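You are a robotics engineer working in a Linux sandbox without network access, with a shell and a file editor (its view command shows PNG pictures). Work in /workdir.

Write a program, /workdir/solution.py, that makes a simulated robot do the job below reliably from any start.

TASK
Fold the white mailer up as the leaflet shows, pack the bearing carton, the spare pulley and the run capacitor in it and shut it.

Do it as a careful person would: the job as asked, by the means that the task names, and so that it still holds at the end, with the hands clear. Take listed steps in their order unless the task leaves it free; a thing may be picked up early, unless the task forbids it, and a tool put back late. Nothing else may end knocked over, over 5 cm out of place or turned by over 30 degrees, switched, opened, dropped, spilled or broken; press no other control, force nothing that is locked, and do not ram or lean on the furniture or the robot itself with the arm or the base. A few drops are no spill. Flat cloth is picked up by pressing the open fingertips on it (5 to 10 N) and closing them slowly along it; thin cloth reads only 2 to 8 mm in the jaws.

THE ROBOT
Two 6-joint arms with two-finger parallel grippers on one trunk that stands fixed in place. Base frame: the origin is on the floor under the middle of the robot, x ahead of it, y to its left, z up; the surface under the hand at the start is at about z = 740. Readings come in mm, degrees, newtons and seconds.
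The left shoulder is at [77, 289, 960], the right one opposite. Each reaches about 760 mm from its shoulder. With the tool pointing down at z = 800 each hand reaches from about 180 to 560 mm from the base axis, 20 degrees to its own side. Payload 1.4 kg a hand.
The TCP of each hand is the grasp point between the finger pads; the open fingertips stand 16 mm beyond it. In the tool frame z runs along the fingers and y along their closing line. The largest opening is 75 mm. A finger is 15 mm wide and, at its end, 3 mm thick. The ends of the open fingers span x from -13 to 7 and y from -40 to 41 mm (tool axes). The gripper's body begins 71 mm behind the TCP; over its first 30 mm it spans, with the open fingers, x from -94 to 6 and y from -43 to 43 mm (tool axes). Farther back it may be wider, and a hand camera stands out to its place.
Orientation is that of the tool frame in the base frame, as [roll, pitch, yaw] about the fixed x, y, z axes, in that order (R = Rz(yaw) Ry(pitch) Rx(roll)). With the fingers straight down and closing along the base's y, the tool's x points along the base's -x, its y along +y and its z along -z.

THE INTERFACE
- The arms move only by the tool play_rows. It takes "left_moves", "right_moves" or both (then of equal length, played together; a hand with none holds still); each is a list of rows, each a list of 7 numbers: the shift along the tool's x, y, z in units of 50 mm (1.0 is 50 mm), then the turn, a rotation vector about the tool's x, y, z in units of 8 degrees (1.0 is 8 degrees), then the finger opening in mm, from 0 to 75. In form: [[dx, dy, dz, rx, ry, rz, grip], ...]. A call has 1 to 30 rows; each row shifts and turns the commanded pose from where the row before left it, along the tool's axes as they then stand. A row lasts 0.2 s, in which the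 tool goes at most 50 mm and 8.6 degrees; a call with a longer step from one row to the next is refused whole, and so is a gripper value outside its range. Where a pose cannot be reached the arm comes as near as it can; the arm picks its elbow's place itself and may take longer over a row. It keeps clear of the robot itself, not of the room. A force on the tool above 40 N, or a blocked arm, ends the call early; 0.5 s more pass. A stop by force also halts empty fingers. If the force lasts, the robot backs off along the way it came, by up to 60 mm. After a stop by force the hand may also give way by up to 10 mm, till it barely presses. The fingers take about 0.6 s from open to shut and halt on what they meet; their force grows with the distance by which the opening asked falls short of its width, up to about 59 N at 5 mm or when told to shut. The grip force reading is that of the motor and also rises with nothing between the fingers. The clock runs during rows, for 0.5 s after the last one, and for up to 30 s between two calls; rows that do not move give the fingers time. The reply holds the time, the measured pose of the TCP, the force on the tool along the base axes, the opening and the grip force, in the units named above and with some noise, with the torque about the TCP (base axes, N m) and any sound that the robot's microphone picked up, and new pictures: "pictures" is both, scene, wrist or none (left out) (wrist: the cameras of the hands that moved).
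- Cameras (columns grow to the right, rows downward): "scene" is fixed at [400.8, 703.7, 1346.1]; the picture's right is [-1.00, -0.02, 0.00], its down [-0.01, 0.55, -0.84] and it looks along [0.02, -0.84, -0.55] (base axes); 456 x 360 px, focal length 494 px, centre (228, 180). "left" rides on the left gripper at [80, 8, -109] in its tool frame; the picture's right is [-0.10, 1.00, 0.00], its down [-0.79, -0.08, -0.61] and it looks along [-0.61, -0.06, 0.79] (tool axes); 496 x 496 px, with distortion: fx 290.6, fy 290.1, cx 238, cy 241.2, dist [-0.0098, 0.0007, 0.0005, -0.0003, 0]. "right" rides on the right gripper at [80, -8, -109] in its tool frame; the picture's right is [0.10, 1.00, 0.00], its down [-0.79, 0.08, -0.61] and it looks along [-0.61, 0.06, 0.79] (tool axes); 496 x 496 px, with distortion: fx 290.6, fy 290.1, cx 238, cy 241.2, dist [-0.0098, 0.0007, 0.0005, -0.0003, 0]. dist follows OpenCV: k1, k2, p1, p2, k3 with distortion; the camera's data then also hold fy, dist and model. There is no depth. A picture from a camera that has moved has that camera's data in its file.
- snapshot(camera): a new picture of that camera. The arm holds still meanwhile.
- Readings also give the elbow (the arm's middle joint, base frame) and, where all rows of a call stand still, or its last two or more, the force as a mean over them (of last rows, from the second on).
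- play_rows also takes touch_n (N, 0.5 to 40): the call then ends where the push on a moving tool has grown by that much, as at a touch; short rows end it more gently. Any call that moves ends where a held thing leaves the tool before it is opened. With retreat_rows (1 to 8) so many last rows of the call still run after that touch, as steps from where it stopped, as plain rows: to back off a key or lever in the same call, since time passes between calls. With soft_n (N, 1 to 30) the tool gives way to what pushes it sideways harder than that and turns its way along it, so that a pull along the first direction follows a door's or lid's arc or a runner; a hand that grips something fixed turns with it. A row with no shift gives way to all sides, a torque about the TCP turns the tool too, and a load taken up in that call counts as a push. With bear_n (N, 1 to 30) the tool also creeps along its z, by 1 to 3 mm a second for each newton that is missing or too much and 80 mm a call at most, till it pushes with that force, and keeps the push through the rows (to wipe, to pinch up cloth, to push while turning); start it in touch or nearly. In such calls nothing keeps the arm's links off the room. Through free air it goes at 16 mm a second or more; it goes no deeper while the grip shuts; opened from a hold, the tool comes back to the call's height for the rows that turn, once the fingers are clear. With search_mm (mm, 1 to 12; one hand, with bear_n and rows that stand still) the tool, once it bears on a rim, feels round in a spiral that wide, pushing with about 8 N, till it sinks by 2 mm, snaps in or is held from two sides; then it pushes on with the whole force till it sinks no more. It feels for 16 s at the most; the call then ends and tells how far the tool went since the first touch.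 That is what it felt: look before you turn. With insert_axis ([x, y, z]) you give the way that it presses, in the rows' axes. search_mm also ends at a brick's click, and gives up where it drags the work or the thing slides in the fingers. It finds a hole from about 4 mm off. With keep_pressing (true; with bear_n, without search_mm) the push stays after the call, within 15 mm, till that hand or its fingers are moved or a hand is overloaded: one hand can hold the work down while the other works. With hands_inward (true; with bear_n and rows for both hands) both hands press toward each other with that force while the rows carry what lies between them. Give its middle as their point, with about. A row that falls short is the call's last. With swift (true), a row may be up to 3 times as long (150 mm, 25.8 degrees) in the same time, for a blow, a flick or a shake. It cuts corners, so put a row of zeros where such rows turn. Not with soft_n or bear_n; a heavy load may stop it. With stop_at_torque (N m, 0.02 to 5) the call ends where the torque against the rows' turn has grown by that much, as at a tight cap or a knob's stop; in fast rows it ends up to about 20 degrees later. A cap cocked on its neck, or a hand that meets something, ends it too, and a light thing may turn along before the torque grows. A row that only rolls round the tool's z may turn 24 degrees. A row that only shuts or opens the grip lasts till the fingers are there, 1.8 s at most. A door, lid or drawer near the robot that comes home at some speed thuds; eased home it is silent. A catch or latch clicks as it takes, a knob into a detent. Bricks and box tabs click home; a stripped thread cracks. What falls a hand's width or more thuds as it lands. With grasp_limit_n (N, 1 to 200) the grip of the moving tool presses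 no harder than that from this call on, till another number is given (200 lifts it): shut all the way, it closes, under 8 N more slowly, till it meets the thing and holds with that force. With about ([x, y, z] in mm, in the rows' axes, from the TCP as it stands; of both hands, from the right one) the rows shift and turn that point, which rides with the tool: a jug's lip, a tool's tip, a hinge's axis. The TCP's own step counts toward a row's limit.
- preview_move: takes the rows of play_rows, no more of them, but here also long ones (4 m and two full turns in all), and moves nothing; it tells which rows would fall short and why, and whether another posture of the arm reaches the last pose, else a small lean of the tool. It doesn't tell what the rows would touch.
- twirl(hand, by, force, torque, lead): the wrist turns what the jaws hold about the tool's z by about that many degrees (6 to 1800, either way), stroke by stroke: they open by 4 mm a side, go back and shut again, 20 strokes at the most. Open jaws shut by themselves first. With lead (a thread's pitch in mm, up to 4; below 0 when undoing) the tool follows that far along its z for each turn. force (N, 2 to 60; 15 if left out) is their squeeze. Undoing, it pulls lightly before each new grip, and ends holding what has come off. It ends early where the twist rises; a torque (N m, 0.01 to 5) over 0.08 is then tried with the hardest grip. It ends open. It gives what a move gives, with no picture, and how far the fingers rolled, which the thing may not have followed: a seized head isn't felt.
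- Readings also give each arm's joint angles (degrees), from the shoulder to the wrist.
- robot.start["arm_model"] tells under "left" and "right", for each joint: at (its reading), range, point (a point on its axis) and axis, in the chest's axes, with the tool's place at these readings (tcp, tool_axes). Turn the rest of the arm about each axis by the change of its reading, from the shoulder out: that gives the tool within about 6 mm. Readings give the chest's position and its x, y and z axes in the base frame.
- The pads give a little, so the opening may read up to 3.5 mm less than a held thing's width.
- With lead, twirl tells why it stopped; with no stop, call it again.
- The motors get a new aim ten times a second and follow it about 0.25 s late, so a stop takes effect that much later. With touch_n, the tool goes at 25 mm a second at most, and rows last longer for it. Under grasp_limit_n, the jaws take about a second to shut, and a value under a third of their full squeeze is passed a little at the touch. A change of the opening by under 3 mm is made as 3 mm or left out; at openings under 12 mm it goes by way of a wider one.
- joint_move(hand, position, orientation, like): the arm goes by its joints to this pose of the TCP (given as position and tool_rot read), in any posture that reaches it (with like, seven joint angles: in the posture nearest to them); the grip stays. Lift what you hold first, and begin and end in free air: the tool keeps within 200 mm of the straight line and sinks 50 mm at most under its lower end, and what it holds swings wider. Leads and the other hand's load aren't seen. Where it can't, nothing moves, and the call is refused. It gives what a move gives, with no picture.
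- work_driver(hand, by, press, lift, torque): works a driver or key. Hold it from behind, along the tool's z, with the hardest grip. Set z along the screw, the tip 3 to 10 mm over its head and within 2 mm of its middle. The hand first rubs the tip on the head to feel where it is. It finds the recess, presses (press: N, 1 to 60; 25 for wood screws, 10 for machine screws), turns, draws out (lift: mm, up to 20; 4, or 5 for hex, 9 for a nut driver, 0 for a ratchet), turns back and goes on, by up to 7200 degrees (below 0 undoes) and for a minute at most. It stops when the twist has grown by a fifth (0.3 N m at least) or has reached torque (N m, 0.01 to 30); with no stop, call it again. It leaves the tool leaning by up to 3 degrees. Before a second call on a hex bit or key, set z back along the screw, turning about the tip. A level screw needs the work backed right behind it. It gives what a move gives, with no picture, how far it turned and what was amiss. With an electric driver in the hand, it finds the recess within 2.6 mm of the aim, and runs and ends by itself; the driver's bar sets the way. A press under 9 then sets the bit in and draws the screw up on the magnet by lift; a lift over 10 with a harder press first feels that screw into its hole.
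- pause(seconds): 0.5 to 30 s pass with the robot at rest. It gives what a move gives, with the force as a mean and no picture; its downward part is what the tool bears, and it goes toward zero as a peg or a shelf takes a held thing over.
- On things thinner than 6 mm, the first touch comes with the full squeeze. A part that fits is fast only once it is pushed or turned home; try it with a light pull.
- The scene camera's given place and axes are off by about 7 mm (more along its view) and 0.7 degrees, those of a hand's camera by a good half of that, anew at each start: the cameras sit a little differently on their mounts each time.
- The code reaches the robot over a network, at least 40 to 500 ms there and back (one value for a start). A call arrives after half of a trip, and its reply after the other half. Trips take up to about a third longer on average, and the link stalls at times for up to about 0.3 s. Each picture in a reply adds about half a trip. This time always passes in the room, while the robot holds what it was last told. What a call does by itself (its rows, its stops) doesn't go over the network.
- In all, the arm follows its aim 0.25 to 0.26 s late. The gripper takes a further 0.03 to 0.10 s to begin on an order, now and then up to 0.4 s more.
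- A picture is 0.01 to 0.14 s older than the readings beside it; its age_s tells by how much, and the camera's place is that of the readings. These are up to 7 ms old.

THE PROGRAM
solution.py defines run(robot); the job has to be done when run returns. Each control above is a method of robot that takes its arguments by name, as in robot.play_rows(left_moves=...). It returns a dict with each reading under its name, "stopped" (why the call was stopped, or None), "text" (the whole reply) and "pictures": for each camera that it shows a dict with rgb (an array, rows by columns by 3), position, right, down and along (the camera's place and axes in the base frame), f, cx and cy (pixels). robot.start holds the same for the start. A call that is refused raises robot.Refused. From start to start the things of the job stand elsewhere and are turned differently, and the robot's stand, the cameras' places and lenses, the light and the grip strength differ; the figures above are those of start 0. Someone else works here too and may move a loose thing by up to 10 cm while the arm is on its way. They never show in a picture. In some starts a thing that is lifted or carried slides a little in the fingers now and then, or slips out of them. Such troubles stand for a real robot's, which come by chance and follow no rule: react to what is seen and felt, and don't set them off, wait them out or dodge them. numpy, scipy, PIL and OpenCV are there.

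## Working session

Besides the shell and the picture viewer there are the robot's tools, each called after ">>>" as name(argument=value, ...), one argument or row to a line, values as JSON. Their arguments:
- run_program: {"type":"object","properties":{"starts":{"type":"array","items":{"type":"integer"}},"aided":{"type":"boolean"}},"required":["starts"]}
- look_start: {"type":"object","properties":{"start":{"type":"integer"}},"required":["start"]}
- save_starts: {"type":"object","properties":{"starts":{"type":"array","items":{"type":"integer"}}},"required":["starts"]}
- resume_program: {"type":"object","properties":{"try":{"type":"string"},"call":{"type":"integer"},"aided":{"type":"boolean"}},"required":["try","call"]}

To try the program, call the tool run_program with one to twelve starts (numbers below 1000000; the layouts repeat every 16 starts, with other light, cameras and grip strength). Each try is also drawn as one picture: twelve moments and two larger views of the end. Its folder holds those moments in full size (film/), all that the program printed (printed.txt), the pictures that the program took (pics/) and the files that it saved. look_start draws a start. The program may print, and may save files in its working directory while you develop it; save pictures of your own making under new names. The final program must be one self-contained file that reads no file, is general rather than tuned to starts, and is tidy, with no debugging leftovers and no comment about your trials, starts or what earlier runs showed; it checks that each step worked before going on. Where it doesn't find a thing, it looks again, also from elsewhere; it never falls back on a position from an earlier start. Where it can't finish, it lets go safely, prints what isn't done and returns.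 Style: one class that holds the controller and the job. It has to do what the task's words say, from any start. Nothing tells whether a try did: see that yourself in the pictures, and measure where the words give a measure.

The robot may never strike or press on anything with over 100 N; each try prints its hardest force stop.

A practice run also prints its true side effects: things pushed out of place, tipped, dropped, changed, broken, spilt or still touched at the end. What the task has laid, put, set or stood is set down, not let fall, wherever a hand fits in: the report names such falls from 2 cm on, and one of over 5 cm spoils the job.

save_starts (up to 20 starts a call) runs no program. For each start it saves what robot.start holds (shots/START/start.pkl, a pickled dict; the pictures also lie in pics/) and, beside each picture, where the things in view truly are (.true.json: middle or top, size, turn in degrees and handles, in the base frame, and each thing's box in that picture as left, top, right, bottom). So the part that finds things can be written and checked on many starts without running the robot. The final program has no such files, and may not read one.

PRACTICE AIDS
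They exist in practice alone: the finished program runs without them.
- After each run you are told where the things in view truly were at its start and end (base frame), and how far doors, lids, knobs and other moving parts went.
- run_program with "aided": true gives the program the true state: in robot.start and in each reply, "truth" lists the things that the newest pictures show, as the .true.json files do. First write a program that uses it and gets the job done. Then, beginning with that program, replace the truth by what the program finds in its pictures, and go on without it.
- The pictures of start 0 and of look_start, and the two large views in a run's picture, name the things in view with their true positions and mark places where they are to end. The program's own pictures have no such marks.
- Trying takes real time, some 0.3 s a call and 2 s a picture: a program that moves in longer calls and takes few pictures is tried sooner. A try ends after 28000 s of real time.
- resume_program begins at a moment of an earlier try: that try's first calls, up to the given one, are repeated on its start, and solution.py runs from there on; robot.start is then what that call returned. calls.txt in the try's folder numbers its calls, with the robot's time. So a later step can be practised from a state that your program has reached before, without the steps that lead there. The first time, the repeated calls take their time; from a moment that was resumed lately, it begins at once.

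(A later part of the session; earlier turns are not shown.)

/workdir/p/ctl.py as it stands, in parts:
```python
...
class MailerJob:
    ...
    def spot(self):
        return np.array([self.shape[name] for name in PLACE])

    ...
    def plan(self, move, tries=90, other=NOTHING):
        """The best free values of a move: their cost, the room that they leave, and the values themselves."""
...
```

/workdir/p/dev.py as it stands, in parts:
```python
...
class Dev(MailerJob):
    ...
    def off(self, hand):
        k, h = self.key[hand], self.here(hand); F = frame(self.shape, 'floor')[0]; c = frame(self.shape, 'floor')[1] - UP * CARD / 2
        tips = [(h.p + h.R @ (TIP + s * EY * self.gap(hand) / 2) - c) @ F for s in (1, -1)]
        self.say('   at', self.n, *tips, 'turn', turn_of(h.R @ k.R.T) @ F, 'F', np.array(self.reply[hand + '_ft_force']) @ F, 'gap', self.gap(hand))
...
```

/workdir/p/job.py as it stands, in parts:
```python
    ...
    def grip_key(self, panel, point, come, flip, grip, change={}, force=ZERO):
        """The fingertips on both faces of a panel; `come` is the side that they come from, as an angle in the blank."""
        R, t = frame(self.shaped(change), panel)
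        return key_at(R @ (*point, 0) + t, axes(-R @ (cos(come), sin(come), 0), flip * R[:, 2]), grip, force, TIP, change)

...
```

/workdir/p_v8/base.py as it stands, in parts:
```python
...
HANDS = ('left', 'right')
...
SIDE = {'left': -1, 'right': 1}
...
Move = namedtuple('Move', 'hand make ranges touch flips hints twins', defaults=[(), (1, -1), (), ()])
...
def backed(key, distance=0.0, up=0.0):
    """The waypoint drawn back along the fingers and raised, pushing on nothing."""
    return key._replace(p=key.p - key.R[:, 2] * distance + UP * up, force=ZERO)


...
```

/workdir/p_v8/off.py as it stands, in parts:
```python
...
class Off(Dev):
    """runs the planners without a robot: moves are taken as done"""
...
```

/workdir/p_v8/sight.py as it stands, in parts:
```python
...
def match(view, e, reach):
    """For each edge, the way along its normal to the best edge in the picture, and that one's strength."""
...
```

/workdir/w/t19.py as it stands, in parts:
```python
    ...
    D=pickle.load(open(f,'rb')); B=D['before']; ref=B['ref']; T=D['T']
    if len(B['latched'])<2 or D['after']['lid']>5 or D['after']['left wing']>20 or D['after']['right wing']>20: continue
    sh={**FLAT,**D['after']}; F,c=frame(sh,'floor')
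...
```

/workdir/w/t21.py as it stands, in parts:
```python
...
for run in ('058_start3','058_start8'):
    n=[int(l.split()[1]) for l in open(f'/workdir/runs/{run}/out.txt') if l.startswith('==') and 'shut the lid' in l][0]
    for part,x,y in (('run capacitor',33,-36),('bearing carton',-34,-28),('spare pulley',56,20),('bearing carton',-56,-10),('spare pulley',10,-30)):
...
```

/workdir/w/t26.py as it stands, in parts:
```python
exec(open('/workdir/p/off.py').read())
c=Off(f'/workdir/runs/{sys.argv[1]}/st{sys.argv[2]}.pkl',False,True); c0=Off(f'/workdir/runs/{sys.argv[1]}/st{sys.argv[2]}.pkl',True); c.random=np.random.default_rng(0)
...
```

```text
truly, at the start (base frame, mm): white mailer middle [319.0, -164.0, 741.0], turned -154.0 degrees; bearing carton middle [470.0, 22.0, 749.0], turned -8.0 degrees; white mailer inside top [320.0, -168.0, 743.0], turned -154.0 degrees; spare pulley middle [684.0, -68.0, 749.0], turned 121.0 degrees; run capacitor middle [587.0, -54.0, 750.0], turned -177.0 degrees; white mailer back wall middle [358.0, -246.0, 741.0], turned to -0.0 degrees (shut 90.0, open 0.0); white mailer right back ear middle [253.0, -295.0, 741.0], turned to 0.0 degrees (shut 90.0, open 0.0); white mailer right outer wall middle [206.0, -218.0, 741.0], turned to -0.0 degrees (shut 90.0, open 0.0); white mailer lid middle [396.0, -326.0, 741.0], turned to -0.0 degrees (shut 90.0, open 0.0); white mailer left front ear middle [385.0, -33.0, 741.0], turned to -0.0 degrees (shut 90.0, open 0.0); white mailer right lid wing middle [302.0, -372.0, 741.0], turned to 0.0 degrees (shut 90.0, open 0.0); white mailer left back ear middle [462.0, -194.0, 741.0], turned to 0.0 degrees (shut 90.0, open 0.0); white mailer front wall middle [279.0, -83.0, 741.0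], turned to 0.0 degrees (shut 90.0, open 0.0); white mailer left outer wall middle [431.0, -110.0, 741.0], turned to -0.0 degrees (shut 90.0, open 0.0); white mailer right front ear middle [175.0, -134.0, 741.0], turned to -0.0 degrees (shut 90.0, open 0.0); white mailer left lid wing middle [492.0, -281.0, 741.0], turned to 0.0 degrees (shut 90.0, open 0.0)
truly, at the end (base frame, mm): white mailer right wall top middle [374.0, -264.0, 804.0], turned to 93.5 degrees (shut 90.0, open 0.0); white mailer right outer wall middle [373.0, -267.0, 773.0], turned to 89.6 degrees (shut 90.0, open 0.0); white mailer right lid wing middle [376.0, -255.0, 779.0], turned to 92.4 degrees (shut 90.0, open 0.0); white mailer right inner wall middle [375.0, -260.0, 773.0], turned to 85.8 degrees (shut 90.0, open 0.0); white mailer left wall top middle [405.0, -86.0, 804.0], turned to 91.5 degrees (shut 90.0, open 0.0); white mailer lid middle [390.0, -175.0, 802.0], turned to 91.0 degrees (shut 90.0, open 0.0); white mailer left outer wall middle [405.0, -83.0, 773.0], turned to 89.6 degrees (shut 90.0, open 0.0); white mailer left lid wing middle [404.0, -96.0, 779.0], turned to 93.8 degrees (shut 90.0, open 0.0); white mailer left inner wall middle [404.0, -90.0, 773.0], turned to 87.8 degrees (shut 90.0, open 0.0); white mailer front wall middle [331.0, -165.0, 773.0], turned to 89.2 degrees (shut 90.0, open 0.0); white mailer tuck flap middle [334.0, -165.0, 772.0], turned to 88.6 degrees (shut 90.0, open 0.0); white mailer back wall middle [447.0, -185.0, 773.0], turned to 91.2 degrees (shut 90.0, open 0.0); leaflet middle [617.0, -432.0, 883.0], turned -132.0 degrees
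truly, parts that move: white mailer back wall turns from 90 (shut) to 0 (open) degrees: -0 at the start, -0.2 to 91.2 on the way, 91.2 at the end; white mailer right back ear turns from 90 (shut) to 0 (open) degrees: 0 at the start, 0 to 156.2 on the way, 89.5 at the end; white mailer right outer wall turns from 90 (shut) to 0 (open) degrees: -0 at the start, -0 to 90.4 on the way, 89.6 at the end; white mailer lid turns from 90 (shut) to 0 (open) degrees: -0 at the start, -2.6 to 91.1 on the way, 91 at the end; white mailer left front ear turns from 90 (shut) to 0 (open) degrees: -0 at the start, -26.4 to 150.9 on the way, 89.5 at the end; white mailer right lid wing turns from 90 (shut) to 0 (open) degrees: 0 at the start, 0 to 172 on the way, 92.4 at the end; white mailer left back ear turns from 90 (shut) to 0 (open) degrees: 0 at the start, 0 to 156.6 on the way, 89.5 at the end; white mailer front wall turns from 90 (shut) to 0 (open) degrees: 0 at the start, 0 to 149.1 on the way, 89.2 at the end

start 37: the program ran to its end; ended at 1576 s after 599 calls; force stops 1, the hardest at 40 N; side effects: none; picture: runs/060_start37/film.png
truly, at the start (base frame, mm): white mailer middle [303.0, -107.0, 741.0], turned -128.0 degrees; bearing carton middle [563.0, -85.0, 749.0], turned -12.0 degrees; white mailer inside top [306.0, -110.0, 743.0], turned -128.0 degrees; spare pulley middle [594.0, -166.0, 749.0], turned 42.0 degrees; run capacitor middle [573.0, 46.0, 750.0], turned 93.0 degrees; white mailer back wall middle [374.0, -163.0, 741.0], turned to -0.0 degrees (shut 90.0, open 0.0); white mailer right back ear middle [302.0, -254.0, 741.0], turned to 0.0 degrees (shut 90.0, open 0.0); white mailer right lid wing middle [380.0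, -301.0, 741.0], turned to 0.0 degrees (shut 90.0, open 0.0); white mailer lid middle [444.0, -217.0, 741.0], turned to -0.0 degrees (shut 90.0, open 0.0); white mailer right outer wall middle [226.0, -206.0, 741.0], turned to -0.0 degrees (shut 90.0, open 0.0); white mailer right wall top middle [205.0, -233.0, 741.0], turned to 0.0 degrees (shut 90.0, open 0.0); white mailer left front ear middle [303.0, 39.0, 741.0], turned to -0.0 degrees (shut 90.0, open 0.0); white mailer right inner wall middle [183.0, -261.0, 741.0], turned to 0.0 degrees (shut 90.0, open 0.0); white mailer left back ear middle [444.0, -70.0, 741.0], turned to 0.0 degrees (shut 90.0, open 0.0); white mailer tuck flap middle [512.0, -269.0, 741.0], turned to -0.0 degrees (shut 90.0, open 0.0); white mailer left lid wing middle [509.0, -134.0, 741.0], turned to 0.0 degrees (shut 90.0, open 0.0)
truly, at the end (base frame, mm): white mailer right wall top middle [392.0, -221.0, 804.0], turned to 92.5 degrees (shut 90.0, open 0.0); white mailer right outer wall middle [392.0, -224.0, 773.0], turned to 89.6 degrees (shut 90.0, open 0.0); white mailer right lid wing middle [393.0, -211.0, 779.0], turned to 94.2 degrees (shut 90.0, open 0.0); white mailer right inner wall middle [392.0, -217.0, 773.0], turned to 86.8 degrees (shut 90.0, open 0.0); white mailer left wall top middle [410.0, -41.0, 804.0], turned to 91.4 degrees (shut 90.0, open 0.0); white mailer left outer wall middle [410.0, -38.0, 773.0], turned to 89.6 degrees (shut 90.0, open 0.0); white mailer lid middle [401.0, -131.0, 802.0], turned to 91.1 degrees (shut 90.0, open 0.0); white mailer left lid wing middle [409.0, -51.0, 779.0], turned to 93.5 degrees (shut 90.0, open 0.0); white mailer left inner wall middle [409.0, -45.0, 773.0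], turned to 87.9 degrees (shut 90.0, open 0.0); white mailer front wall middle [342.0, -125.0, 773.0], turned to 89.2 degrees (shut 90.0, open 0.0); leaflet middle [515.0, -520.0, 883.0], turned -141.0 degrees; white mailer tuck flap middle [345.0, -125.0, 772.0], turned to 88.5 degrees (shut 90.0, open 0.0); white mailer back wall middle [459.0, -137.0, 773.0], turned to 91.2 degrees (shut 90.0, open 0.0)
truly, parts that move: white mailer back wall turns from 90 (shut) to 0 (open) degrees: -0 at the start, -0.2 to 91.2 on the way, 91.2 at the end; white mailer right back ear turns from 90 (shut) to 0 (open) degrees: 0 at the start, 0 to 156.2 on the way, 89.5 at the end; white mailer right lid wing turns from 90 (shut) to 0 (open) degrees: 0 at the start, 0 to 172 on the way, 94.2 at the end; white mailer lid turns from 90 (shut) to 0 (open) degrees: -0 at the start, -2.5 to 91.1 on the way, 91.1 at the end; white mailer right outer wall turns from 90 (shut) to 0 (open) degrees: -0 at the start, -0 to 90.4 on the way, 89.6 at the end; white mailer right wall top turns from 90 (shut) to 0 (open) degrees: 0 at the start, -0.1 to 99.4 on the way, 92.5 at the end; white mailer left front ear turns from 90 (shut) to 0 (open) degrees: -0 at the start, -26.5 to 171.9 on the way, 89.5 at the end; white mailer right inner wall turns from 90 (shut) to 0 (open) degrees: 0 at the start, -0.1 to 110.4 on the way, 86.8 at the end

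start 45: the program ran to its end; ended at 1548 s after 663 calls; force stops 0; side effects: none; picture: runs/060_start45/film.png
truly, at the start (base frame, mm): white mailer middle [397.0, -221.0, 741.0], turned -166.0 degrees; bearing carton middle [508.0, 82.0, 749.0], turned 50.0 degrees; white mailer inside top [398.0, -225.0, 743.0], turned -166.0 degrees; spare pulley middle [631.0, 51.0, 749.0], turned 122.0 degrees; run capacitor middle [579.0, 144.0, 750.0], turned -42.0 degrees; white mailer right outer wall middle [275.0, -250.0, 741.0], turned to -0.0 degrees (shut 90.0, open 0.0); white mailer right front ear middle [263.0, -161.0, 741.0], turned to -0.0 degrees (shut 90.0, open 0.0); white mailer front wall middle [376.0, -133.0, 741.0], turned to 0.0 degrees (shut 90.0, open 0.0); white mailer right wall top middle [241.0, -258.0, 741.0], turned to 0.0 degrees (shut 90.0, open 0.0); white mailer right back ear middle [305.0, -335.0, 741.0], turned to 0.0 degrees (shut 90.0, open 0.0); white mailer back wall middle [418.0, -309.0, 741.0], turned to -0.0 degrees (shut 90.0, open 0.0); white mailer right inner wall middle [208.0, -266.0, 741.0], turned to 0.0 degrees (shut 90.0, open 0.0); white mailer left outer wall middle [518.0, -191.0, 741.0], turned to -0.0 degrees (shut 90.0, open 0.0); white mailer left front ear middle [489.0, -107.0, 741.0], turned to -0.0 degrees (shut 90.0, open 0.0); white mailer right lid wing middle [337.0, -421.0, 741.0], turned to 0.0 degrees (shut 90.0, open 0.0); white mailer lid middle [439.0, -395.0, 741.0], turned to -0.0 degrees (shut 90.0, open 0.0)
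truly, at the end (base frame, mm): white mailer middle [609.0, -160.0, 741.0], turned -102.0 degrees; bearing carton middle [597.0, -112.0, 752.0], turned 81.0 degrees; spare pulley middle [621.0, -181.0, 752.0], turned 21.0 degrees; run capacitor middle [575.0, -186.0, 753.0], turned -97.0 degrees; white mailer right lid wing middle [589.0, -239.0, 820.0], turned to 91.1 degrees (shut 90.0, open 0.0); white mailer right wall top middle [590.0, -248.0, 804.0], turned to 92.2 degrees (shut 90.0, open 0.0); leaflet middle [662.0, -463.0, 883.0], turned -134.0 degrees; white mailer left lid wing middle [624.0, -79.0, 820.0], turned to 90.2 degrees (shut 90.0, open 0.0); white mailer tuck flap middle [549.0, -147.0, 866.0], turned to 49.8 degrees (shut 90.0, open 0.0); white mailer left wall top middle [628.0, -72.0, 805.0], turned to 89.3 degrees (shut 90.0, open 0.0); white mailer right outer wall middle [589.0, -251.0, 773.0], turned to 89.6 degrees (shut 90.0, open 0.0); white mailer left outer wall middle [629.0, -68.0, 773.0], turned to 89.6 degrees (shut 90.0, open 0.0); white mailer left inner wall middle [627.0, -75.0, 774.0], turned to 90.1 degrees (shut 90.0, open 0.0); white mailer lid middle [621.0, -162.0, 839.0], turned to 53.2 degrees (shut 90.0, open 0.0); white mailer front wall middle [551.0, -147.0, 773.0], turned to 90.7 degrees (shut 90.0, open 0.0); white mailer back wall middle [666.0, -172.0, 773.0], turned to 90.5 degrees (shut 90.0, open 0.0)
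truly, parts that move: white mailer right outer wall turns from 90 (shut) to 0 (open) degrees: -0 at the start, -0 to 90.4 on the way, 89.6 at the end; white mailer right front ear turns from 90 (shut) to 0 (open) degrees: -0 at the start, -25.5 to 163.9 on the way, 89.5 at the end; white mailer front wall turns from 90 (shut) to 0 (open) degrees: 0 at the start, 0 to 148.6 on the way, 90.7 at the end; white mailer right wall top turns from 90 (shut) to 0 (open) degrees: 0 at the start, -0.1 to 98.5 on the way, 92.2 at the end; white mailer right back ear turns from 90 (shut) to 0 (open) degrees: 0 at the start, 0 to 156.8 on the way, 89.5 at the end; white mailer back wall turns from 90 (shut) to 0 (open) degrees: -0 at the start, -0.2 to 91.2 on the way, 90.5 at the end; white mailer right inner wall turns from 90 (shut) to 0 (open) degrees: 0 at the start, -0.1 to 108.4 on the way, 87.1 at the end; white mailer left outer wall turns from 90 (shut) to 0 (open) degrees: -0 at the start, -0 to 91.2 on the way, 89.6 at the end

start 39: the program ran to its end; ended at 1868 s after 789 calls; force stops 2, the hardest at 40 N; side effects: none; picture: runs/060_start39/film.png
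truly, at the start (base frame, mm): white mailer middle [375.0, -196.0, 741.0], turned -138.0 degrees; bearing carton middle [743.0, -108.0, 749.0], turned -103.0 degrees; white mailer inside top [378.0, -199.0, 743.0], turned -138.0 degrees; spare pulley middle [684.0, 42.0, 749.0], turned -55.0 degrees; run capacitor middle [539.0, 53.0, 750.0], turned 41.0 degrees; white mailer front wall middle [315.0, -129.0, 741.0], turned to 0.0 degrees (shut 90.0, open 0.0); white mailer right front ear middle [229.0, -207.0, 741.0], turned to -0.0 degrees (shut 90.0, open 0.0); white mailer right outer wall middle [282.0, -279.0, 741.0], turned to -0.0 degrees (shut 90.0, open 0.0); white mailer right wall top middle [256.0, -302.0, 741.0], turned to 0.0 degrees (shut 90.0, open 0.0); white mailer left front ear middle [402.0, -52.0, 741.0], turned to -0.0 degrees (shut 90.0, open 0.0); white mailer right inner wall middle [231.0, -325.0, 741.0], turned to 0.0 degrees (shut 90.0, open 0.0); white mailer back wall middle [436.0, -263.0, 741.0], turned to -0.0 degrees (shut 90.0, open 0.0); white mailer right back ear middle [348.0, -340.0, 741.0], turned to 0.0 degrees (shut 90.0, open 0.0); white mailer left outer wall middle [468.0, -112.0, 741.0], turned to -0.0 degrees (shut 90.0, open 0.0); white mailer left wall top middle [494.0, -89.0, 741.0], turned to 0.0 degrees (shut 90.0, open 0.0); white mailer left back ear middle [521.0, -185.0, 741.0], turned to 0.0 degrees (shut 90.0, open 0.0)
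truly, at the end (base frame, mm): white mailer middle [637.0, -152.0, 741.0], turned -90.0 degrees; bearing carton middle [608.0, -120.0, 752.0], turned -178.0 degrees; white mailer inside top [641.0, -152.0, 743.0], turned -90.0 degrees; spare pulley middle [659.0, -168.0, 752.0], turned -98.0 degrees; run capacitor middle [606.0, -190.0, 753.0], turned 92.0 degrees; white mailer left lid wing middle [634.0, -70.0, 818.0], turned to 90.1 degrees (shut 90.0, open 0.0); white mailer left wall top middle [637.0, -62.0, 805.0], turned to 90.0 degrees (shut 90.0, open 0.0); white mailer right lid wing middle [635.0, -232.0, 818.0], turned to 94.6 degrees (shut 90.0, open 0.0); leaflet middle [731.0, -421.0, 883.0], turned -132.0 degrees; white mailer right wall top middle [638.0, -242.0, 804.0], turned to 91.7 degrees (shut 90.0, open 0.0); white mailer tuck flap middle [573.0, -152.0, 865.0], turned to 44.2 degrees (shut 90.0, open 0.0); white mailer left outer wall middle [637.0, -59.0, 773.0], turned to 89.6 degrees (shut 90.0, open 0.0); white mailer right front ear middle [605.0, -242.0, 771.0], turned to 89.5 degrees (shut 90.0, open 0.0); white mailer left inner wall middle [637.0, -66.0, 774.0], turned to 89.4 degrees (shut 90.0, open 0.0); white mailer right outer wall middle [638.0, -246.0, 773.0], turned to 89.6 degrees (shut 90.0, open 0.0); white mailer right inner wall middle [638.0, -239.0, 773.0], turned to 87.7 degrees (shut 90.0, open 0.0)
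truly, parts that move: white mailer front wall turns from 90 (shut) to 0 (open) degrees: 0 at the start, 0 to 149.8 on the way, 90.6 at the end; white mailer right front ear turns from 90 (shut) to 0 (open) degrees: -0 at the start, -28.3 to 159.1 on the way, 89.5 at the end; white mailer right outer wall turns from 90 (shut) to 0 (open) degrees: -0 at the start, -0 to 90.4 on the way, 89.6 at the end; white mailer right wall top turns from 90 (shut) to 0 (open) degrees: 0 at the start, -0.1 to 99.3 on the way, 91.7 at the end; white mailer left front ear turns from 90 (shut) to 0 (open) degrees: -0 at the start, -28.3 to 150.7 on the way, 89.5 at the end; white mailer right inner wall turns from 90 (shut) to 0 (open) degrees: 0 at the start, -0.1 to 109.6 on the way, 87.7 at the end; white mailer back wall turns from 90 (shut) to 0 (open) degrees: -0 at the start, -0.7 to 91.2 on the way, 90.7 at the end; white mailer right back ear turns from 90 (shut) to 0 (open) degrees: 0 at the start, 0 to 158.4 on the way, 89.5 at the end
```

```bash
cd /workdir; cat w/s.sh; for k in 45 39; do echo "--- $k"; grep -n "shut the lid" runs/060_start$k/out.txt | head -1; awk '/== .* shut the lid/{f=1} f' runs/060_start$k/out.txt | cut -c1-170 | head -70; done
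```

```text
# s.sh run from to [width]
sed 's/  */ /g; s/\[ /[/g; s/\.\([] ]\)/\1/g; s,\.0\b,,g; s/ (the readings.*//; s/; the commanded.*//; s/the force on the tool passed its limit at//; s/stopped in row/row/; s/ hand)/)/; s/front=/f=/; s/back=/b=/' /workdir/runs/$1/out.txt | awk -v a=$2 -v b=$3 '{if($2+0>0 && $1!="plan")n=$2+0; if(n>=a && n<=b) print}' | grep -v '^==' | cut -c1-${4:-150}
--- 45
122:== 420 shut the lid (1094s)
== 420 shut the lid (1094s)
  plan l holding_lid q7 gap23 -1 [25. 50.  3.]
# 424 l 2 [ 391 -132  -97] front=89 back=89   
# 430 r 2 [ 391 -132  -97] front=89 back=89   g[2]
  plan r sweeping q14 gap6 -1 [180.  33.  -1.]
# 441 l 3 [ 394 -132  -97] front=89 back=90 rw=91   
== 441 shut the lid (1154s)
  plan r holding_lid q6 gap26 -1 [25. 20.  3.]
# 445 r 2 [ 394 -132  -97] front=89 back=90 rw=91   
# 451 l 2 [ 394 -132  -97] front=89 back=90 rw=91   g[2]
  plan l sweeping q7 gap9 -1 [180.  90.  -2.]
# 459 r 2 [ 397 -135  -97] front=90 back=90 lw=90 rw=91   
== 459 shut the lid (1208s)
  plan l holding_lid q6 gap21 -1 [ 8. 52.  0.]
# 463 l 2 [ 397 -135  -97] front=90 back=90 lw=90 rw=91   
# 477 l 5 [ 404 -139  -97] front=90 back=90 tuck=35 lw=90 rw=91   g[2]
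== 477 shut the lid (1297s)
  plan r tucking q7 gap33 -1 [  0. -28.]
# 487 r 5 [ 404 -139  -97] front=90 back=90 tuck=35 lw=90 rw=91   
# 499 r 2 [ 404 -139  -97] front=90 back=91 lid=18 tuck=54 lw=90 rw=91   
== 499 shut the lid (1374s)
  plan r tucking q6 gap3 -1 [ 5. -7.]
# 515 r 2 [ 421 -140  -94] front=91 back=92 lid=52 tuck=48 lw=90 rw=91   
== 515 shut the lid (1412s)
  plan r tucking q20 gap-1 -1 [0. 0.]
# 527 r 2 [ 443 -140  -95] front=91 back=91 lid=54 tuck=48 lw=90 rw=91   
== 527 shut the lid (1439s)
  plan r tucking q19 gap-3 -1 [0. 0.]
# 543 r 4 [ 468 -142  -95] front=91 back=91 lid=54 tuck=48 lw=90 rw=91   
== 543 shut the lid (1491s)
  plan r tucking q16 gap-4 -1 [0. 0.]
# 547 r 2 [ 468 -142  -95] front=91 back=91 lid=54 tuck=48 lw=90 rw=91   
# 562 r 4 [ 496 -143  -96] front=91 back=91 lid=54 tuck=48 lw=90 rw=91   
== 562 shut the lid (1544s)
  plan r tucking q18 gap-4 -1 [ 0. -7.]
# 565 r 2 [ 496 -143  -96] front=91 back=91 lid=54 tuck=48 lw=90 rw=91   
# 576 r 2 [ 519 -143  -99] front=91 back=91 lid=54 tuck=48 lw=90 rw=91   
== 576 shut the lid (1592s)
  plan r tucking q7 gap-4 -1 [3. 0.]
# 588 r 2 [ 538 -148 -100] front=91 back=91 lid=54 tuck=48 lw=90 rw=91   
== 588 shut the lid (1631s)
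  plan r tucking q14 gap-3 -1 [  0. -10.]
# 605 r 4 [ 561 -150 -101] front=91 back=91 lid=54 tuck=48 lw=90 rw=91   
== 605 shut the lid (1699s)
  plan r tucking q7 gap-3 -1 [  0. -12.]
# 608 r 2 [ 561 -150 -101] front=91 back=91 lid=54 tuck=48 lw=90 rw=91   
# 619 r 2 [ 580 -152 -105] front=91 back=91 lid=54 tuck=48 lw=90 rw=91   
== 619 shut the lid (1745s)
  plan r tucking q6 gap-3 -1 [ 24. -15.]
# 635 r 4 [ 604 -157 -104] front=91 back=91 lid=54 tuck=48 lw=90 rw=91   
== 635 shut the lid (1810s)
TROUBLE 636 shut the lid the right hand has no room 
# 639 r 2 [ 604 -157 -104] front=91 back=91 lid=54 tuck=48 lw=90 rw=91   
== 639 shut the lid (1839s)
  plan l holding_lid q6 gap2 -1 [48. 80.  3.]
# 651 l 5 [ 604 -157 -104] front=91 back=91 lid=54 tuck=48 lw=90 rw=91   
# 661 l 2 [ 610 -154 -102] front=91 back=90 lid=53 tuck=50 lw=90 rw=91   g[2]
STUCK could not shut the lid: the right hand has no room
END 663 1922s, in calls 1366s
--- 39
171:== 539 shut the lid (1398s)
== 539 shut the lid (1398s)
  plan l holding_lid q7 gap23 -1 [27. 50.  3.]
# 543 l 2 [ 380 -171  -93] front=89 back=90   
# 549 r 2 [ 380 -171  -93] front=89 back=90   g[2]
  plan r sweeping q12 gap10 -1 [192.  61. -24.]
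# 561 l 3 [ 389 -169  -93] front=89 back=91 rw=95   
== 561 shut the lid (1470s)
  plan r holding_lid q7 gap26 -1 [25. 20.  3.]
# 565 r 2 [ 389 -169  -93] front=89 back=91 rw=95 !! x:6 front:-6  
# 572 l 2 [ 389 -169  -93] front=90 back=91 rw=95 !! front:-6  g[2]
  plan l sweeping q13 gap7 -1 [192.  90.  -3.]
# 581 r 2 [ 389 -170  -93] front=90 back=90 lw=90 rw=95   
== 581 shut the lid (1528s)
  plan l holding_lid q7 gap11 -1 [15. 58.  1.]
# 585 l 2 [ 389 -170  -92] front=90 back=90 lw=90 rw=95   
# 599 l 5 [ 393 -173  -92] front=90 back=90 tuck=35 lw=90 rw=95   g[2]
== 599 shut the lid (1602s)
  plan r tucking q7 gap14 1 [ -1. -20.]
# 603 r 2 [ 393 -173  -92] front=90 back=90 tuck=35 lw=90 rw=95   
# 614 r 2 [ 404 -172  -93] front=90 back=91 lid=18 tuck=49 lw=90 rw=95   
== 614 shut the lid (1644s)
  plan r tucking q8 gap25 1 [0. 0.]
# 628 r 3 [ 419 -171  -94] front=90 back=91 lid=24 tuck=53 lw=90 rw=95   
== 628 shut the lid (1685s)
  plan r tucking q7 gap22 -1 [0. 0.]
# 631 r 2 [ 419 -171  -94] front=90 back=91 lid=24 tuck=53 lw=90 rw=95   
# 642 r 2 [ 431 -169  -93] front=90 back=91 lid=26 tuck=55 lw=90 rw=95   
== 642 shut the lid (1721s)
  plan r tucking q8 gap3 1 [0. 0.]
# 659 r 2 [ 449 -171  -94] front=91 back=91 lid=53 tuck=44 lw=90 rw=95   
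== 659 shut the lid (1767s)
  plan r tucking q20 gap-4 -1 [0. 0.]
# 677 r 4 [ 486 -174  -93] front=91 back=91 lid=55 tuck=44 lw=90 rw=95   
== 677 shut the lid (1857s)
  plan r tucking q17 gap-3 -1 [0. 0.]
# 680 r 2 [ 486 -174  -93] front=91 back=91 lid=55 tuck=44 lw=90 rw=95   
# 695 r 4 [ 522 -175  -93] front=91 back=91 lid=55 tuck=44 lw=90 rw=95   
== 695 shut the lid (1933s)
  plan r tucking q11 gap-3 -1 [0. 0.]
# 699 r 2 [ 522 -175  -93] front=91 back=91 lid=55 tuck=44 lw=90 rw=95   
# 714 r 4 [ 558 -177  -94] front=91 back=91 lid=55 tuck=44 lw=90 rw=95   
== 714 shut the lid (2011s)
  plan r tucking q10 gap-3 1 [0. 0.]
# 717 r 2 [ 558 -177  -94] front=91 back=91 lid=55 tuck=44 lw=90 rw=95   
# 732 r 4 [ 591 -172  -93] front=91 back=91 lid=55 tuck=44 lw=90 rw=95   
== 732 shut the lid (2067s)
  plan l holding_lid q5 gap6 -1 [-5. 17.  3.]
# 737 l 2 [ 591 -172  -93] front=91 back=92 lid=55 tuck=44 lw=90 rw=95 !! x:6  
# 750 l 4 [ 599 -166  -92] front=91 back=91 lid=55 tuck=46 lw=90 rw=95   g[2]
== 750 shut the lid (2119s)
  plan l holding_lid q3 gap11 -1 [-18.  21.   4.]
# 754 l 2 [ 599 -166  -92] front=91 back=91 lid=55 tuck=46 lw=90 rw=95 !! x:8  
# 763 l 2 [ 610 -160  -92] front=91 back=90 lid=55 tuck=44 lw=90 rw=95 !! x:7  g[2]
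== 763 shut the lid (2152s)
  plan l holding_lid q4 gap19 -1 [19. 12.  4.]
# 775 l 3 [ 621 -155  -91] front=91 back=91 lid=55 tuck=43 lw=90 rw=95   g[2]
== 775 shut the lid (2193s)
  plan l holding_lid q6 gap7 -1 [10. 74.  3.]
# 779 l 2 [ 621 -155  -91] front=91 back=91 lid=55 tuck=43 lw=90 rw=95   
# 788 l 2 [ 629 -150  -90] front=91 back=91 lid=55 tuck=44 lw=90 rw=95   g[2]
STUCK could not shut the lid: it does not stay
END 789 2238s, in calls 1627s
```

```bash
cd /workdir && cat w/cp.py; cat runs/060_start45/calls.txt | sed -n 498,518p | cut -c1-200; ls runs/060_start45 runs/060_start45/film | head -80 | tr '\n' ' '; for r in runs/059* runs/060*; do echo "$r: $(awk '/== .* shut the lid/{f=1} f' $r/out.txt | grep '^#' | grep 'tuck=' | sed 's/.*\[ *\([0-9]*\) .*back=[0-9]* /\1:/; s/ lw.*//' | uniq | head -7| tr '\n' '|')"; done
```

```text
# cp.py RUN from to : pictures of snapshots between two call numbers -> w/v.png
import sys,glob,numpy as np,cv2
run,a,b=sys.argv[1],int(sys.argv[2]),int(sys.argv[3]); sel=sys.argv[4] if len(sys.argv)>4 else ''
snaps=[int(l.split()[0]) for l in open(f'/workdir/runs/{run}/calls.txt') if 'snapshot' in l]
fs=sorted(glob.glob(f'/workdir/runs/{run}/pics/*.png'),key=lambda f:int(f.split('/')[-1].split('_')[0])); fs=fs[len(fs)-len(snaps):]
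ims=[]
for n,f in zip(snaps,fs):
    if a<=n<=b and sel in f.split('/')[-1]:
        im=cv2.imread(f); im=np.ascontiguousarray(im if 'scene' in f else im[::-1,::-1]); im=cv2.resize(im,(400,400)); cv2.putText(im,f"{n}{f.split('_')[-1][0]}",(5,20),0,0.7,(0,255,255),2); ims.append(im)
k=min(len(ims),4 if len(ims)>6 else 3)
while len(ims)%k: ims.append(ims[0]*0)
cv2.imwrite('/workdir/w/v.png',np.vstack([np.hstack(ims[i:i+k]) for i in range(0,len(ims),k)]))
498 1215.5 s snapshot
499 1215.7 s snapshot
500 1220.6 s play_rows
501 1222.2 s play_rows
502 1223.9 s play_rows
503 1225.3 s play_rows
504 1226.5 s play_rows
505 1227.7 s play_rows
506 1229.5 s play_rows
507 1230.7 s play_rows
508 1232.2 s play_rows
509 1234.1 s play_rows
510 1236.6 s play_rows
511 1238.0 s play_rows
512 1239.4 s play_rows
513 1242.2 s play_rows
514 1242.3 s snapshot
515 1242.5 s snapshot
516 1247.1 s play_rows
517 1248.7 s play_rows
518 1250.5 s play_rows
runs/060_start45: calls.txt film film.png in420.pkl ob107.pkl ob116.pkl ob120.pkl ob128.pkl ob132.pkl ob139.pkl ob145.pkl ob151.pkl ob157.pkl ob160.pkl ob168.pkl ob176.pkl ob184.pkl ob190.pkl ob196.pkl ob211.pkl ob215.pkl ob223.pkl ob226.pkl ob233.pkl ob237.pkl ob243.pkl ob251.pkl ob255.pkl ob261.pkl ob270.pkl ob274.pkl ob281.pkl ob325.pkl ob333.pkl ob36.pkl ob365.pkl ob369.pkl ob380.pkl ob386.pkl ob39.pkl ob399.pkl ob405.pkl ob415.pkl ob424.pkl ob430.pkl ob441.pkl ob445.pkl ob451.pkl ob459.pkl ob46.pkl ob463.pkl ob477.pkl ob487.pkl ob499.pkl ob515.pkl ob527.pkl ob54.pkl ob543.pkl ob547.pkl ob562.pkl ob565.pkl ob576.pkl ob588.pkl ob605.pkl ob608.pkl ob619.pkl ob62.pkl ob635.pkl ob639.pkl ob651.pkl ob661.pkl ob73.pkl ob85.pkl ob88.pkl ob95.pkl ob99.pkl out.txt pics printed.txt runs/059_start11: 407:lid=3 tuck=-5 rw=94   |407:lid=3 tuck=-3 rw=94   g[2]|417:lid=3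 tuck=43|417:lid=12 tuck=57|392:lid=91 tuck=89|
runs/059_start17: 396:tuck=36|396:lid=12 tuck=56|388:lid=91 tuck=88|
runs/059_start18: 
runs/059_start20: 406:tuck=35|406:lid=13 tuck=58|392:lid=91 tuck=89|
runs/059_start22: 
runs/059_start28: 412:tuck=36|430:lid=20 tuck=49|441:lid=23 tuck=54|
runs/059_start31: 410:tuck=34|410:lid=11 tuck=57|400:lid=91 tuck=88|
runs/059_start41: 404:tuck=35|393:tuck=41|385:tuck=34|385:lid=6 tuck=50|385:lid=10 tuck=58|373:lid=91 tuck=89|
runs/059_start46: 421:lid=4 tuck=-6 rw=94 !! tuck:6  |421:lid=4 tuck=-6 rw=94   |425:lid=4 tuck=-4|404:lid=4 tuck=-4|411:lid=4 tuck=43|411:lid=14 tuck=58|407:lid=91 tuck=88|
runs/060_start18: 
runs/060_start22: 391:tuck=35|391:lid=6 tuck=57|374:lid=91 tuck=88|
runs/060_start28: 408:tuck=36|408:lid=12 tuck=58|397:lid=91 tuck=88|
runs/060_start37: 405:lid=4 tuck=31|405:lid=9 tuck=57|394:lid=91 tuck=88|
runs/060_start39: 393:tuck=35|404:lid=18 tuck=49|419:lid=24 tuck=53|431:lid=26 tuck=55|449:lid=53 tuck=44|486:lid=55 tuck=44|522:lid=55 tuck=44|
runs/060_start45: 404:tuck=35|404:lid=18 tuck=54|421:lid=52 tuck=48|443:lid=54 tuck=48|468:lid=54 tuck=48|496:lid=54 tuck=48|519:lid=54 tuck=48|
runs/060_start47: 414:tuck=34|414:lid=14 tuck=57|405:lid=91 tuck=88|
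runs/060_start52: 
runs/060_start56: 398:tuck=34|397:lid=6 tuck=52|396:lid=9 tuck=60|382:lid=91 tuck=89|
runs/060_start57: 416:tuck=37|415:lid=4 tuck=44|415:lid=16 tuck=57|417:lid=91 tuck=88|
runs/060_start60: 400:tuck=35|399:lid=5 tuck=50|399:lid=10 tuck=61|386:lid=91 tuck=89|
runs/060_start62: 399:tuck=34|399:lid=13 tuck=58|392:lid=91 tuck=89|
```

```bash
cd /workdir && for r in runs/058* runs/059* runs/060*; do echo "${r#runs/}: $(awk '/== .* shut the lid/{f=1} f' $r/out.txt | grep -E '^#.*tuck=|tucking' | sed 's/.*\[ *\([0-9]*\) .*back=[0-9]* /\1:/; s/ lw.*//; s/ *plan \(.\) tucking q[0-9]* gap[-0-9]* /<\1/; s/lid=/L/; s/tuck=/T/; s/  */ /g; s/\.//g' | uniq | head -9| tr '\n' ' ')"; done; python3 w/cp.py 060_start45 486 515
```

```text
058_start10: 392:T36 <r1 [ 8 -13] 392:T36 392:L12 T56 <r-1 [ 3 -5] 380:L91 T89 
058_start11: 
058_start17: 396:T37 <r1 [ 4 -12] 396:T37 396:L11 T56 <r-1 [0 0] 382:L81 T97 
058_start25: 402:T37 <r1 [ 8 -31] 402:T37 402:L16 T56 <r1 [ 4 -1] 395:L91 T88 
058_start3: 388:T35 <r1 [ 4 -14] 388:T35 388:L13 T58 <r-1 [0 0] 384:L91 T88 
058_start30: 404:T36 <r1 [ -1 -18] 404:T36 404:L13 T59 <r-1 [ 6 -7] 397:L91 T88 
058_start5: 403:T36 <r-1 [ 1 -18] 403:T36 403:L15 T57 <r-1 [ 5 -3] 403:L91 T88 
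058_start6: 418:T34 <r1 [ -3 -14] 418:T34 418:L13 T56 <r-1 [ 5 -5] 407:L91 T88 
058_start8: 408:T34 <l-1 [ 1 21] 408:T34 400:T43 <l-1 [-7 13] 400:T43 398:L8 T57 <l-1 [-35 8] 398:L8 T57 
059_start11: 407:L3 T-5 rw=94  407:L3 T-3 rw=94 g[2] 417:L3 T43 <r1 [ 3 -15] 417:L3 T43 417:L12 T57 <r1 [17 -1] 417:L12 T57 392:L91 T89 
059_start17: 396:T36 <r-1 [ 6 -9] 396:T36 396:L12 T56 <r-1 [0 0] 388:L91 T88 
059_start18: 
059_start20: 406:T35 <l-1 [ 1 16] 406:T35 406:L13 T58 <l1 [-11 3] 406:L13 T58 392:L91 T89 
059_start22: 
059_start28: 412:T36 <l1 [ 1 33] 412:T36 430:L20 T49 <l1 [ 0 14] 441:L23 T54 
059_start31: 410:T34 <l-1 [ 3 14] 410:T34 410:L11 T57 <l1 [-7 6] 410:L11 T57 400:L91 T88 
059_start41: 404:T35 <r-1 [ -1 -28] 404:T35 393:T41 <r1 [ 1 -14] 393:T41 385:T34 <r-1 [ 2 -20] 385:T34 
059_start46: 421:L4 T-6 rw=94 !! tuck:6  421:L4 T-6 rw=94  425:L4 T-4 404:L4 T-4 411:L4 T43 <r1 [ -1 -13] 411:L4 T43 411:L14 T58 <r-1 [ 5 -8] 
060_start18: 
060_start22: 391:T35 <r-1 [ -3 -15] 391:T35 391:L6 T57 <r-1 [ 6 -4] 391:L6 T57 374:L91 T88 
060_start28: 408:T36 <l-1 [-0 21] 408:T36 408:L12 T58 <l1 [-23 8] 408:L12 T58 397:L91 T88 
060_start37: 405:L4 T31 <r1 [ -2 -16] 405:L4 T31 405:L9 T57 <r1 [35 -3] 394:L91 T88 
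060_start39: 393:T35 <r1 [ -1 -20] 393:T35 404:L18 T49 <r1 [0 0] 419:L24 T53 <r-1 [0 0] 419:L24 T53 431:L26 T55 
060_start45: 404:T35 <r-1 [ 0 -28] 404:T35 404:L18 T54 <r-1 [ 5 -7] 421:L52 T48 <r-1 [0 0] 443:L54 T48 <r-1 [0 0] 
060_start47: 414:T34 <l-1 [ 3 16] 414:T34 414:L14 T57 <l1 [-16 5] 414:L14 T57 405:L91 T88 
060_start52: 
060_start56: 398:T34 <l-1 [-0 21] 398:T34 397:L6 T52 <l-1 [-4 9] 397:L6 T52 396:L9 T60 <l1 [-2 10] 396:L9 T60 
060_start57: 416:T37 <r-1 [ 1 -24] 416:T37 415:L4 T44 <r1 [ 2 -14] 415:L4 T44 415:L16 T57 <r-1 [21 -5] 417:L91 T88 
060_start60: 400:T35 <l-1 [ 0 18] 400:T35 399:L5 T50 <l-1 [ 6 12] 399:L5 T50 399:L10 T61 <l1 [-19 7] 399:L10 T61 
060_start62: 399:T34 <r1 [ -1 -16] 399:T34 399:L13 T58 <r-1 [ 7 -5] 392:L91 T89 
```

View /workdir/w/v.png

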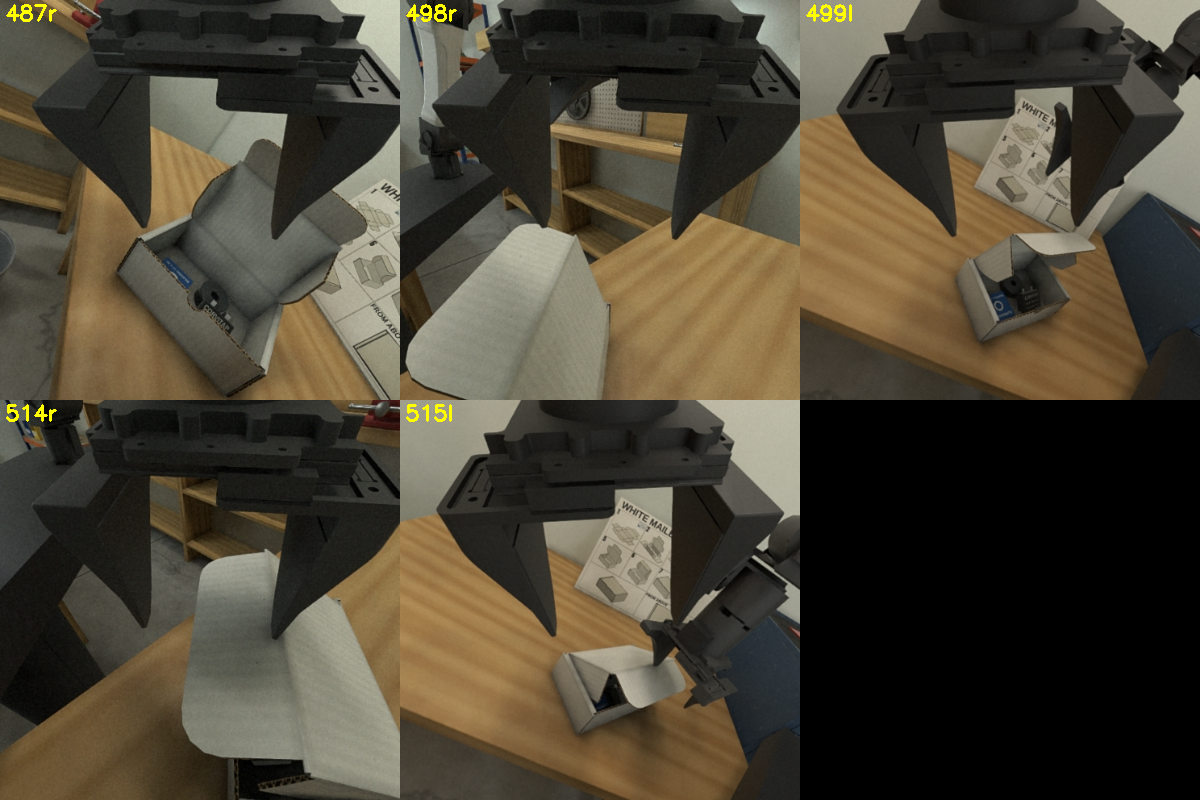

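```bash
cd /workdir && cat > w/t27.py <<'E'
exec(open('/workdir/p/off.py').read())
import re
def state(run):
    L=open(f'/workdir/runs/{run}/out.txt').read().split('\n'); n=None
    for i,l in enumerate(L):
        m=re.match(r'== (\d+) shut the lid',l)
        if m:
            c=Off(f'/workdir/runs/{run}/st{m[1]}.pkl',True,True)
            if min(c.shape['left wing'],c.shape['right wing'])>=86: return c,m[1]
def holding(self,hand):
    s=SIDE[hand]
    def make(flip,spot,slant,far,back,bend):
        now=self.shape['lid'],self.shape['tuck']
        keys=[self.grip_key('tuck',(s*spot,237+far),90-s*slant,flip,3,{'lid':a,'tuck':b}) for a,b in np.linspace(now,(back,bend),7)]
        return [backed(keys[0],55)._replace(grip=48),*keys]
    return Move(hand,make,[(-30,15,50),(-30,40,90),(22,28,36),(-12,0,8),(B,B,B)],('tuck',))
for run in sys.argv[1:]:
    c,n=state(run); out=[]
    for B in (90,110,125,135):
        for h in HANDS:
            cost,room,v=c.plan(holding(c,h),200); out.append(f'{B}{h[0]}:{room:.0f}'+(str(np.round(v[:5]).astype(int).tolist()).replace(' ','') if B==125 else ''))
    print(run,n,c.spot().round(),*out,flush=True)
E
python3 w/t27.py 060_start45 060_start39 059_start28 060_start56 060_start22 059_start11
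```

```text
060_start45 459 [ 398. -134.  -97.] 90l:7 90r:7 110l:6 110r:-11 125l:6[-1,6,89,29,-7] 125r:-22[1,-2,84,22,-12] 135l:4 135r:-15
060_start39 581 [ 392. -171.  -92.] 90l:8 90r:7 110l:7 110r:-18 125l:6[-1,7,86,31,-12] 125r:-31[-1,-10,71,23,-12] 135l:-0 135r:-43
059_start28 547 [410. 137. -84.] 90l:7 90r:10 110l:-8 110r:6 125l:-20[-1,-3,83,22,-12] 125r:6[1,6,86,29,-8] 135l:-11 135r:3
060_start56 541 [391. 160. -85.] 90l:7 90r:7 110l:-10 110r:7 125l:-32[1,34,65,22,-12] 125r:7[1,6,88,30,-12] 135l:-24 135r:0
060_start22 542 [ 394. -163. -103.] 90l:7 90r:7 110l:7 110r:-13 125l:6[-1,6,83,29,-5] 125r:-10[-1,9,86,22,-12] 135l:5 135r:-18
059_start11 587 [ 415. -150.  -94.] 90l:8 90r:7 110l:7 110r:-16 125l:6[-1,6,88,30,-8] 125r:-14[-1,-10,84,29,-12] 135l:4 135r:-42
```

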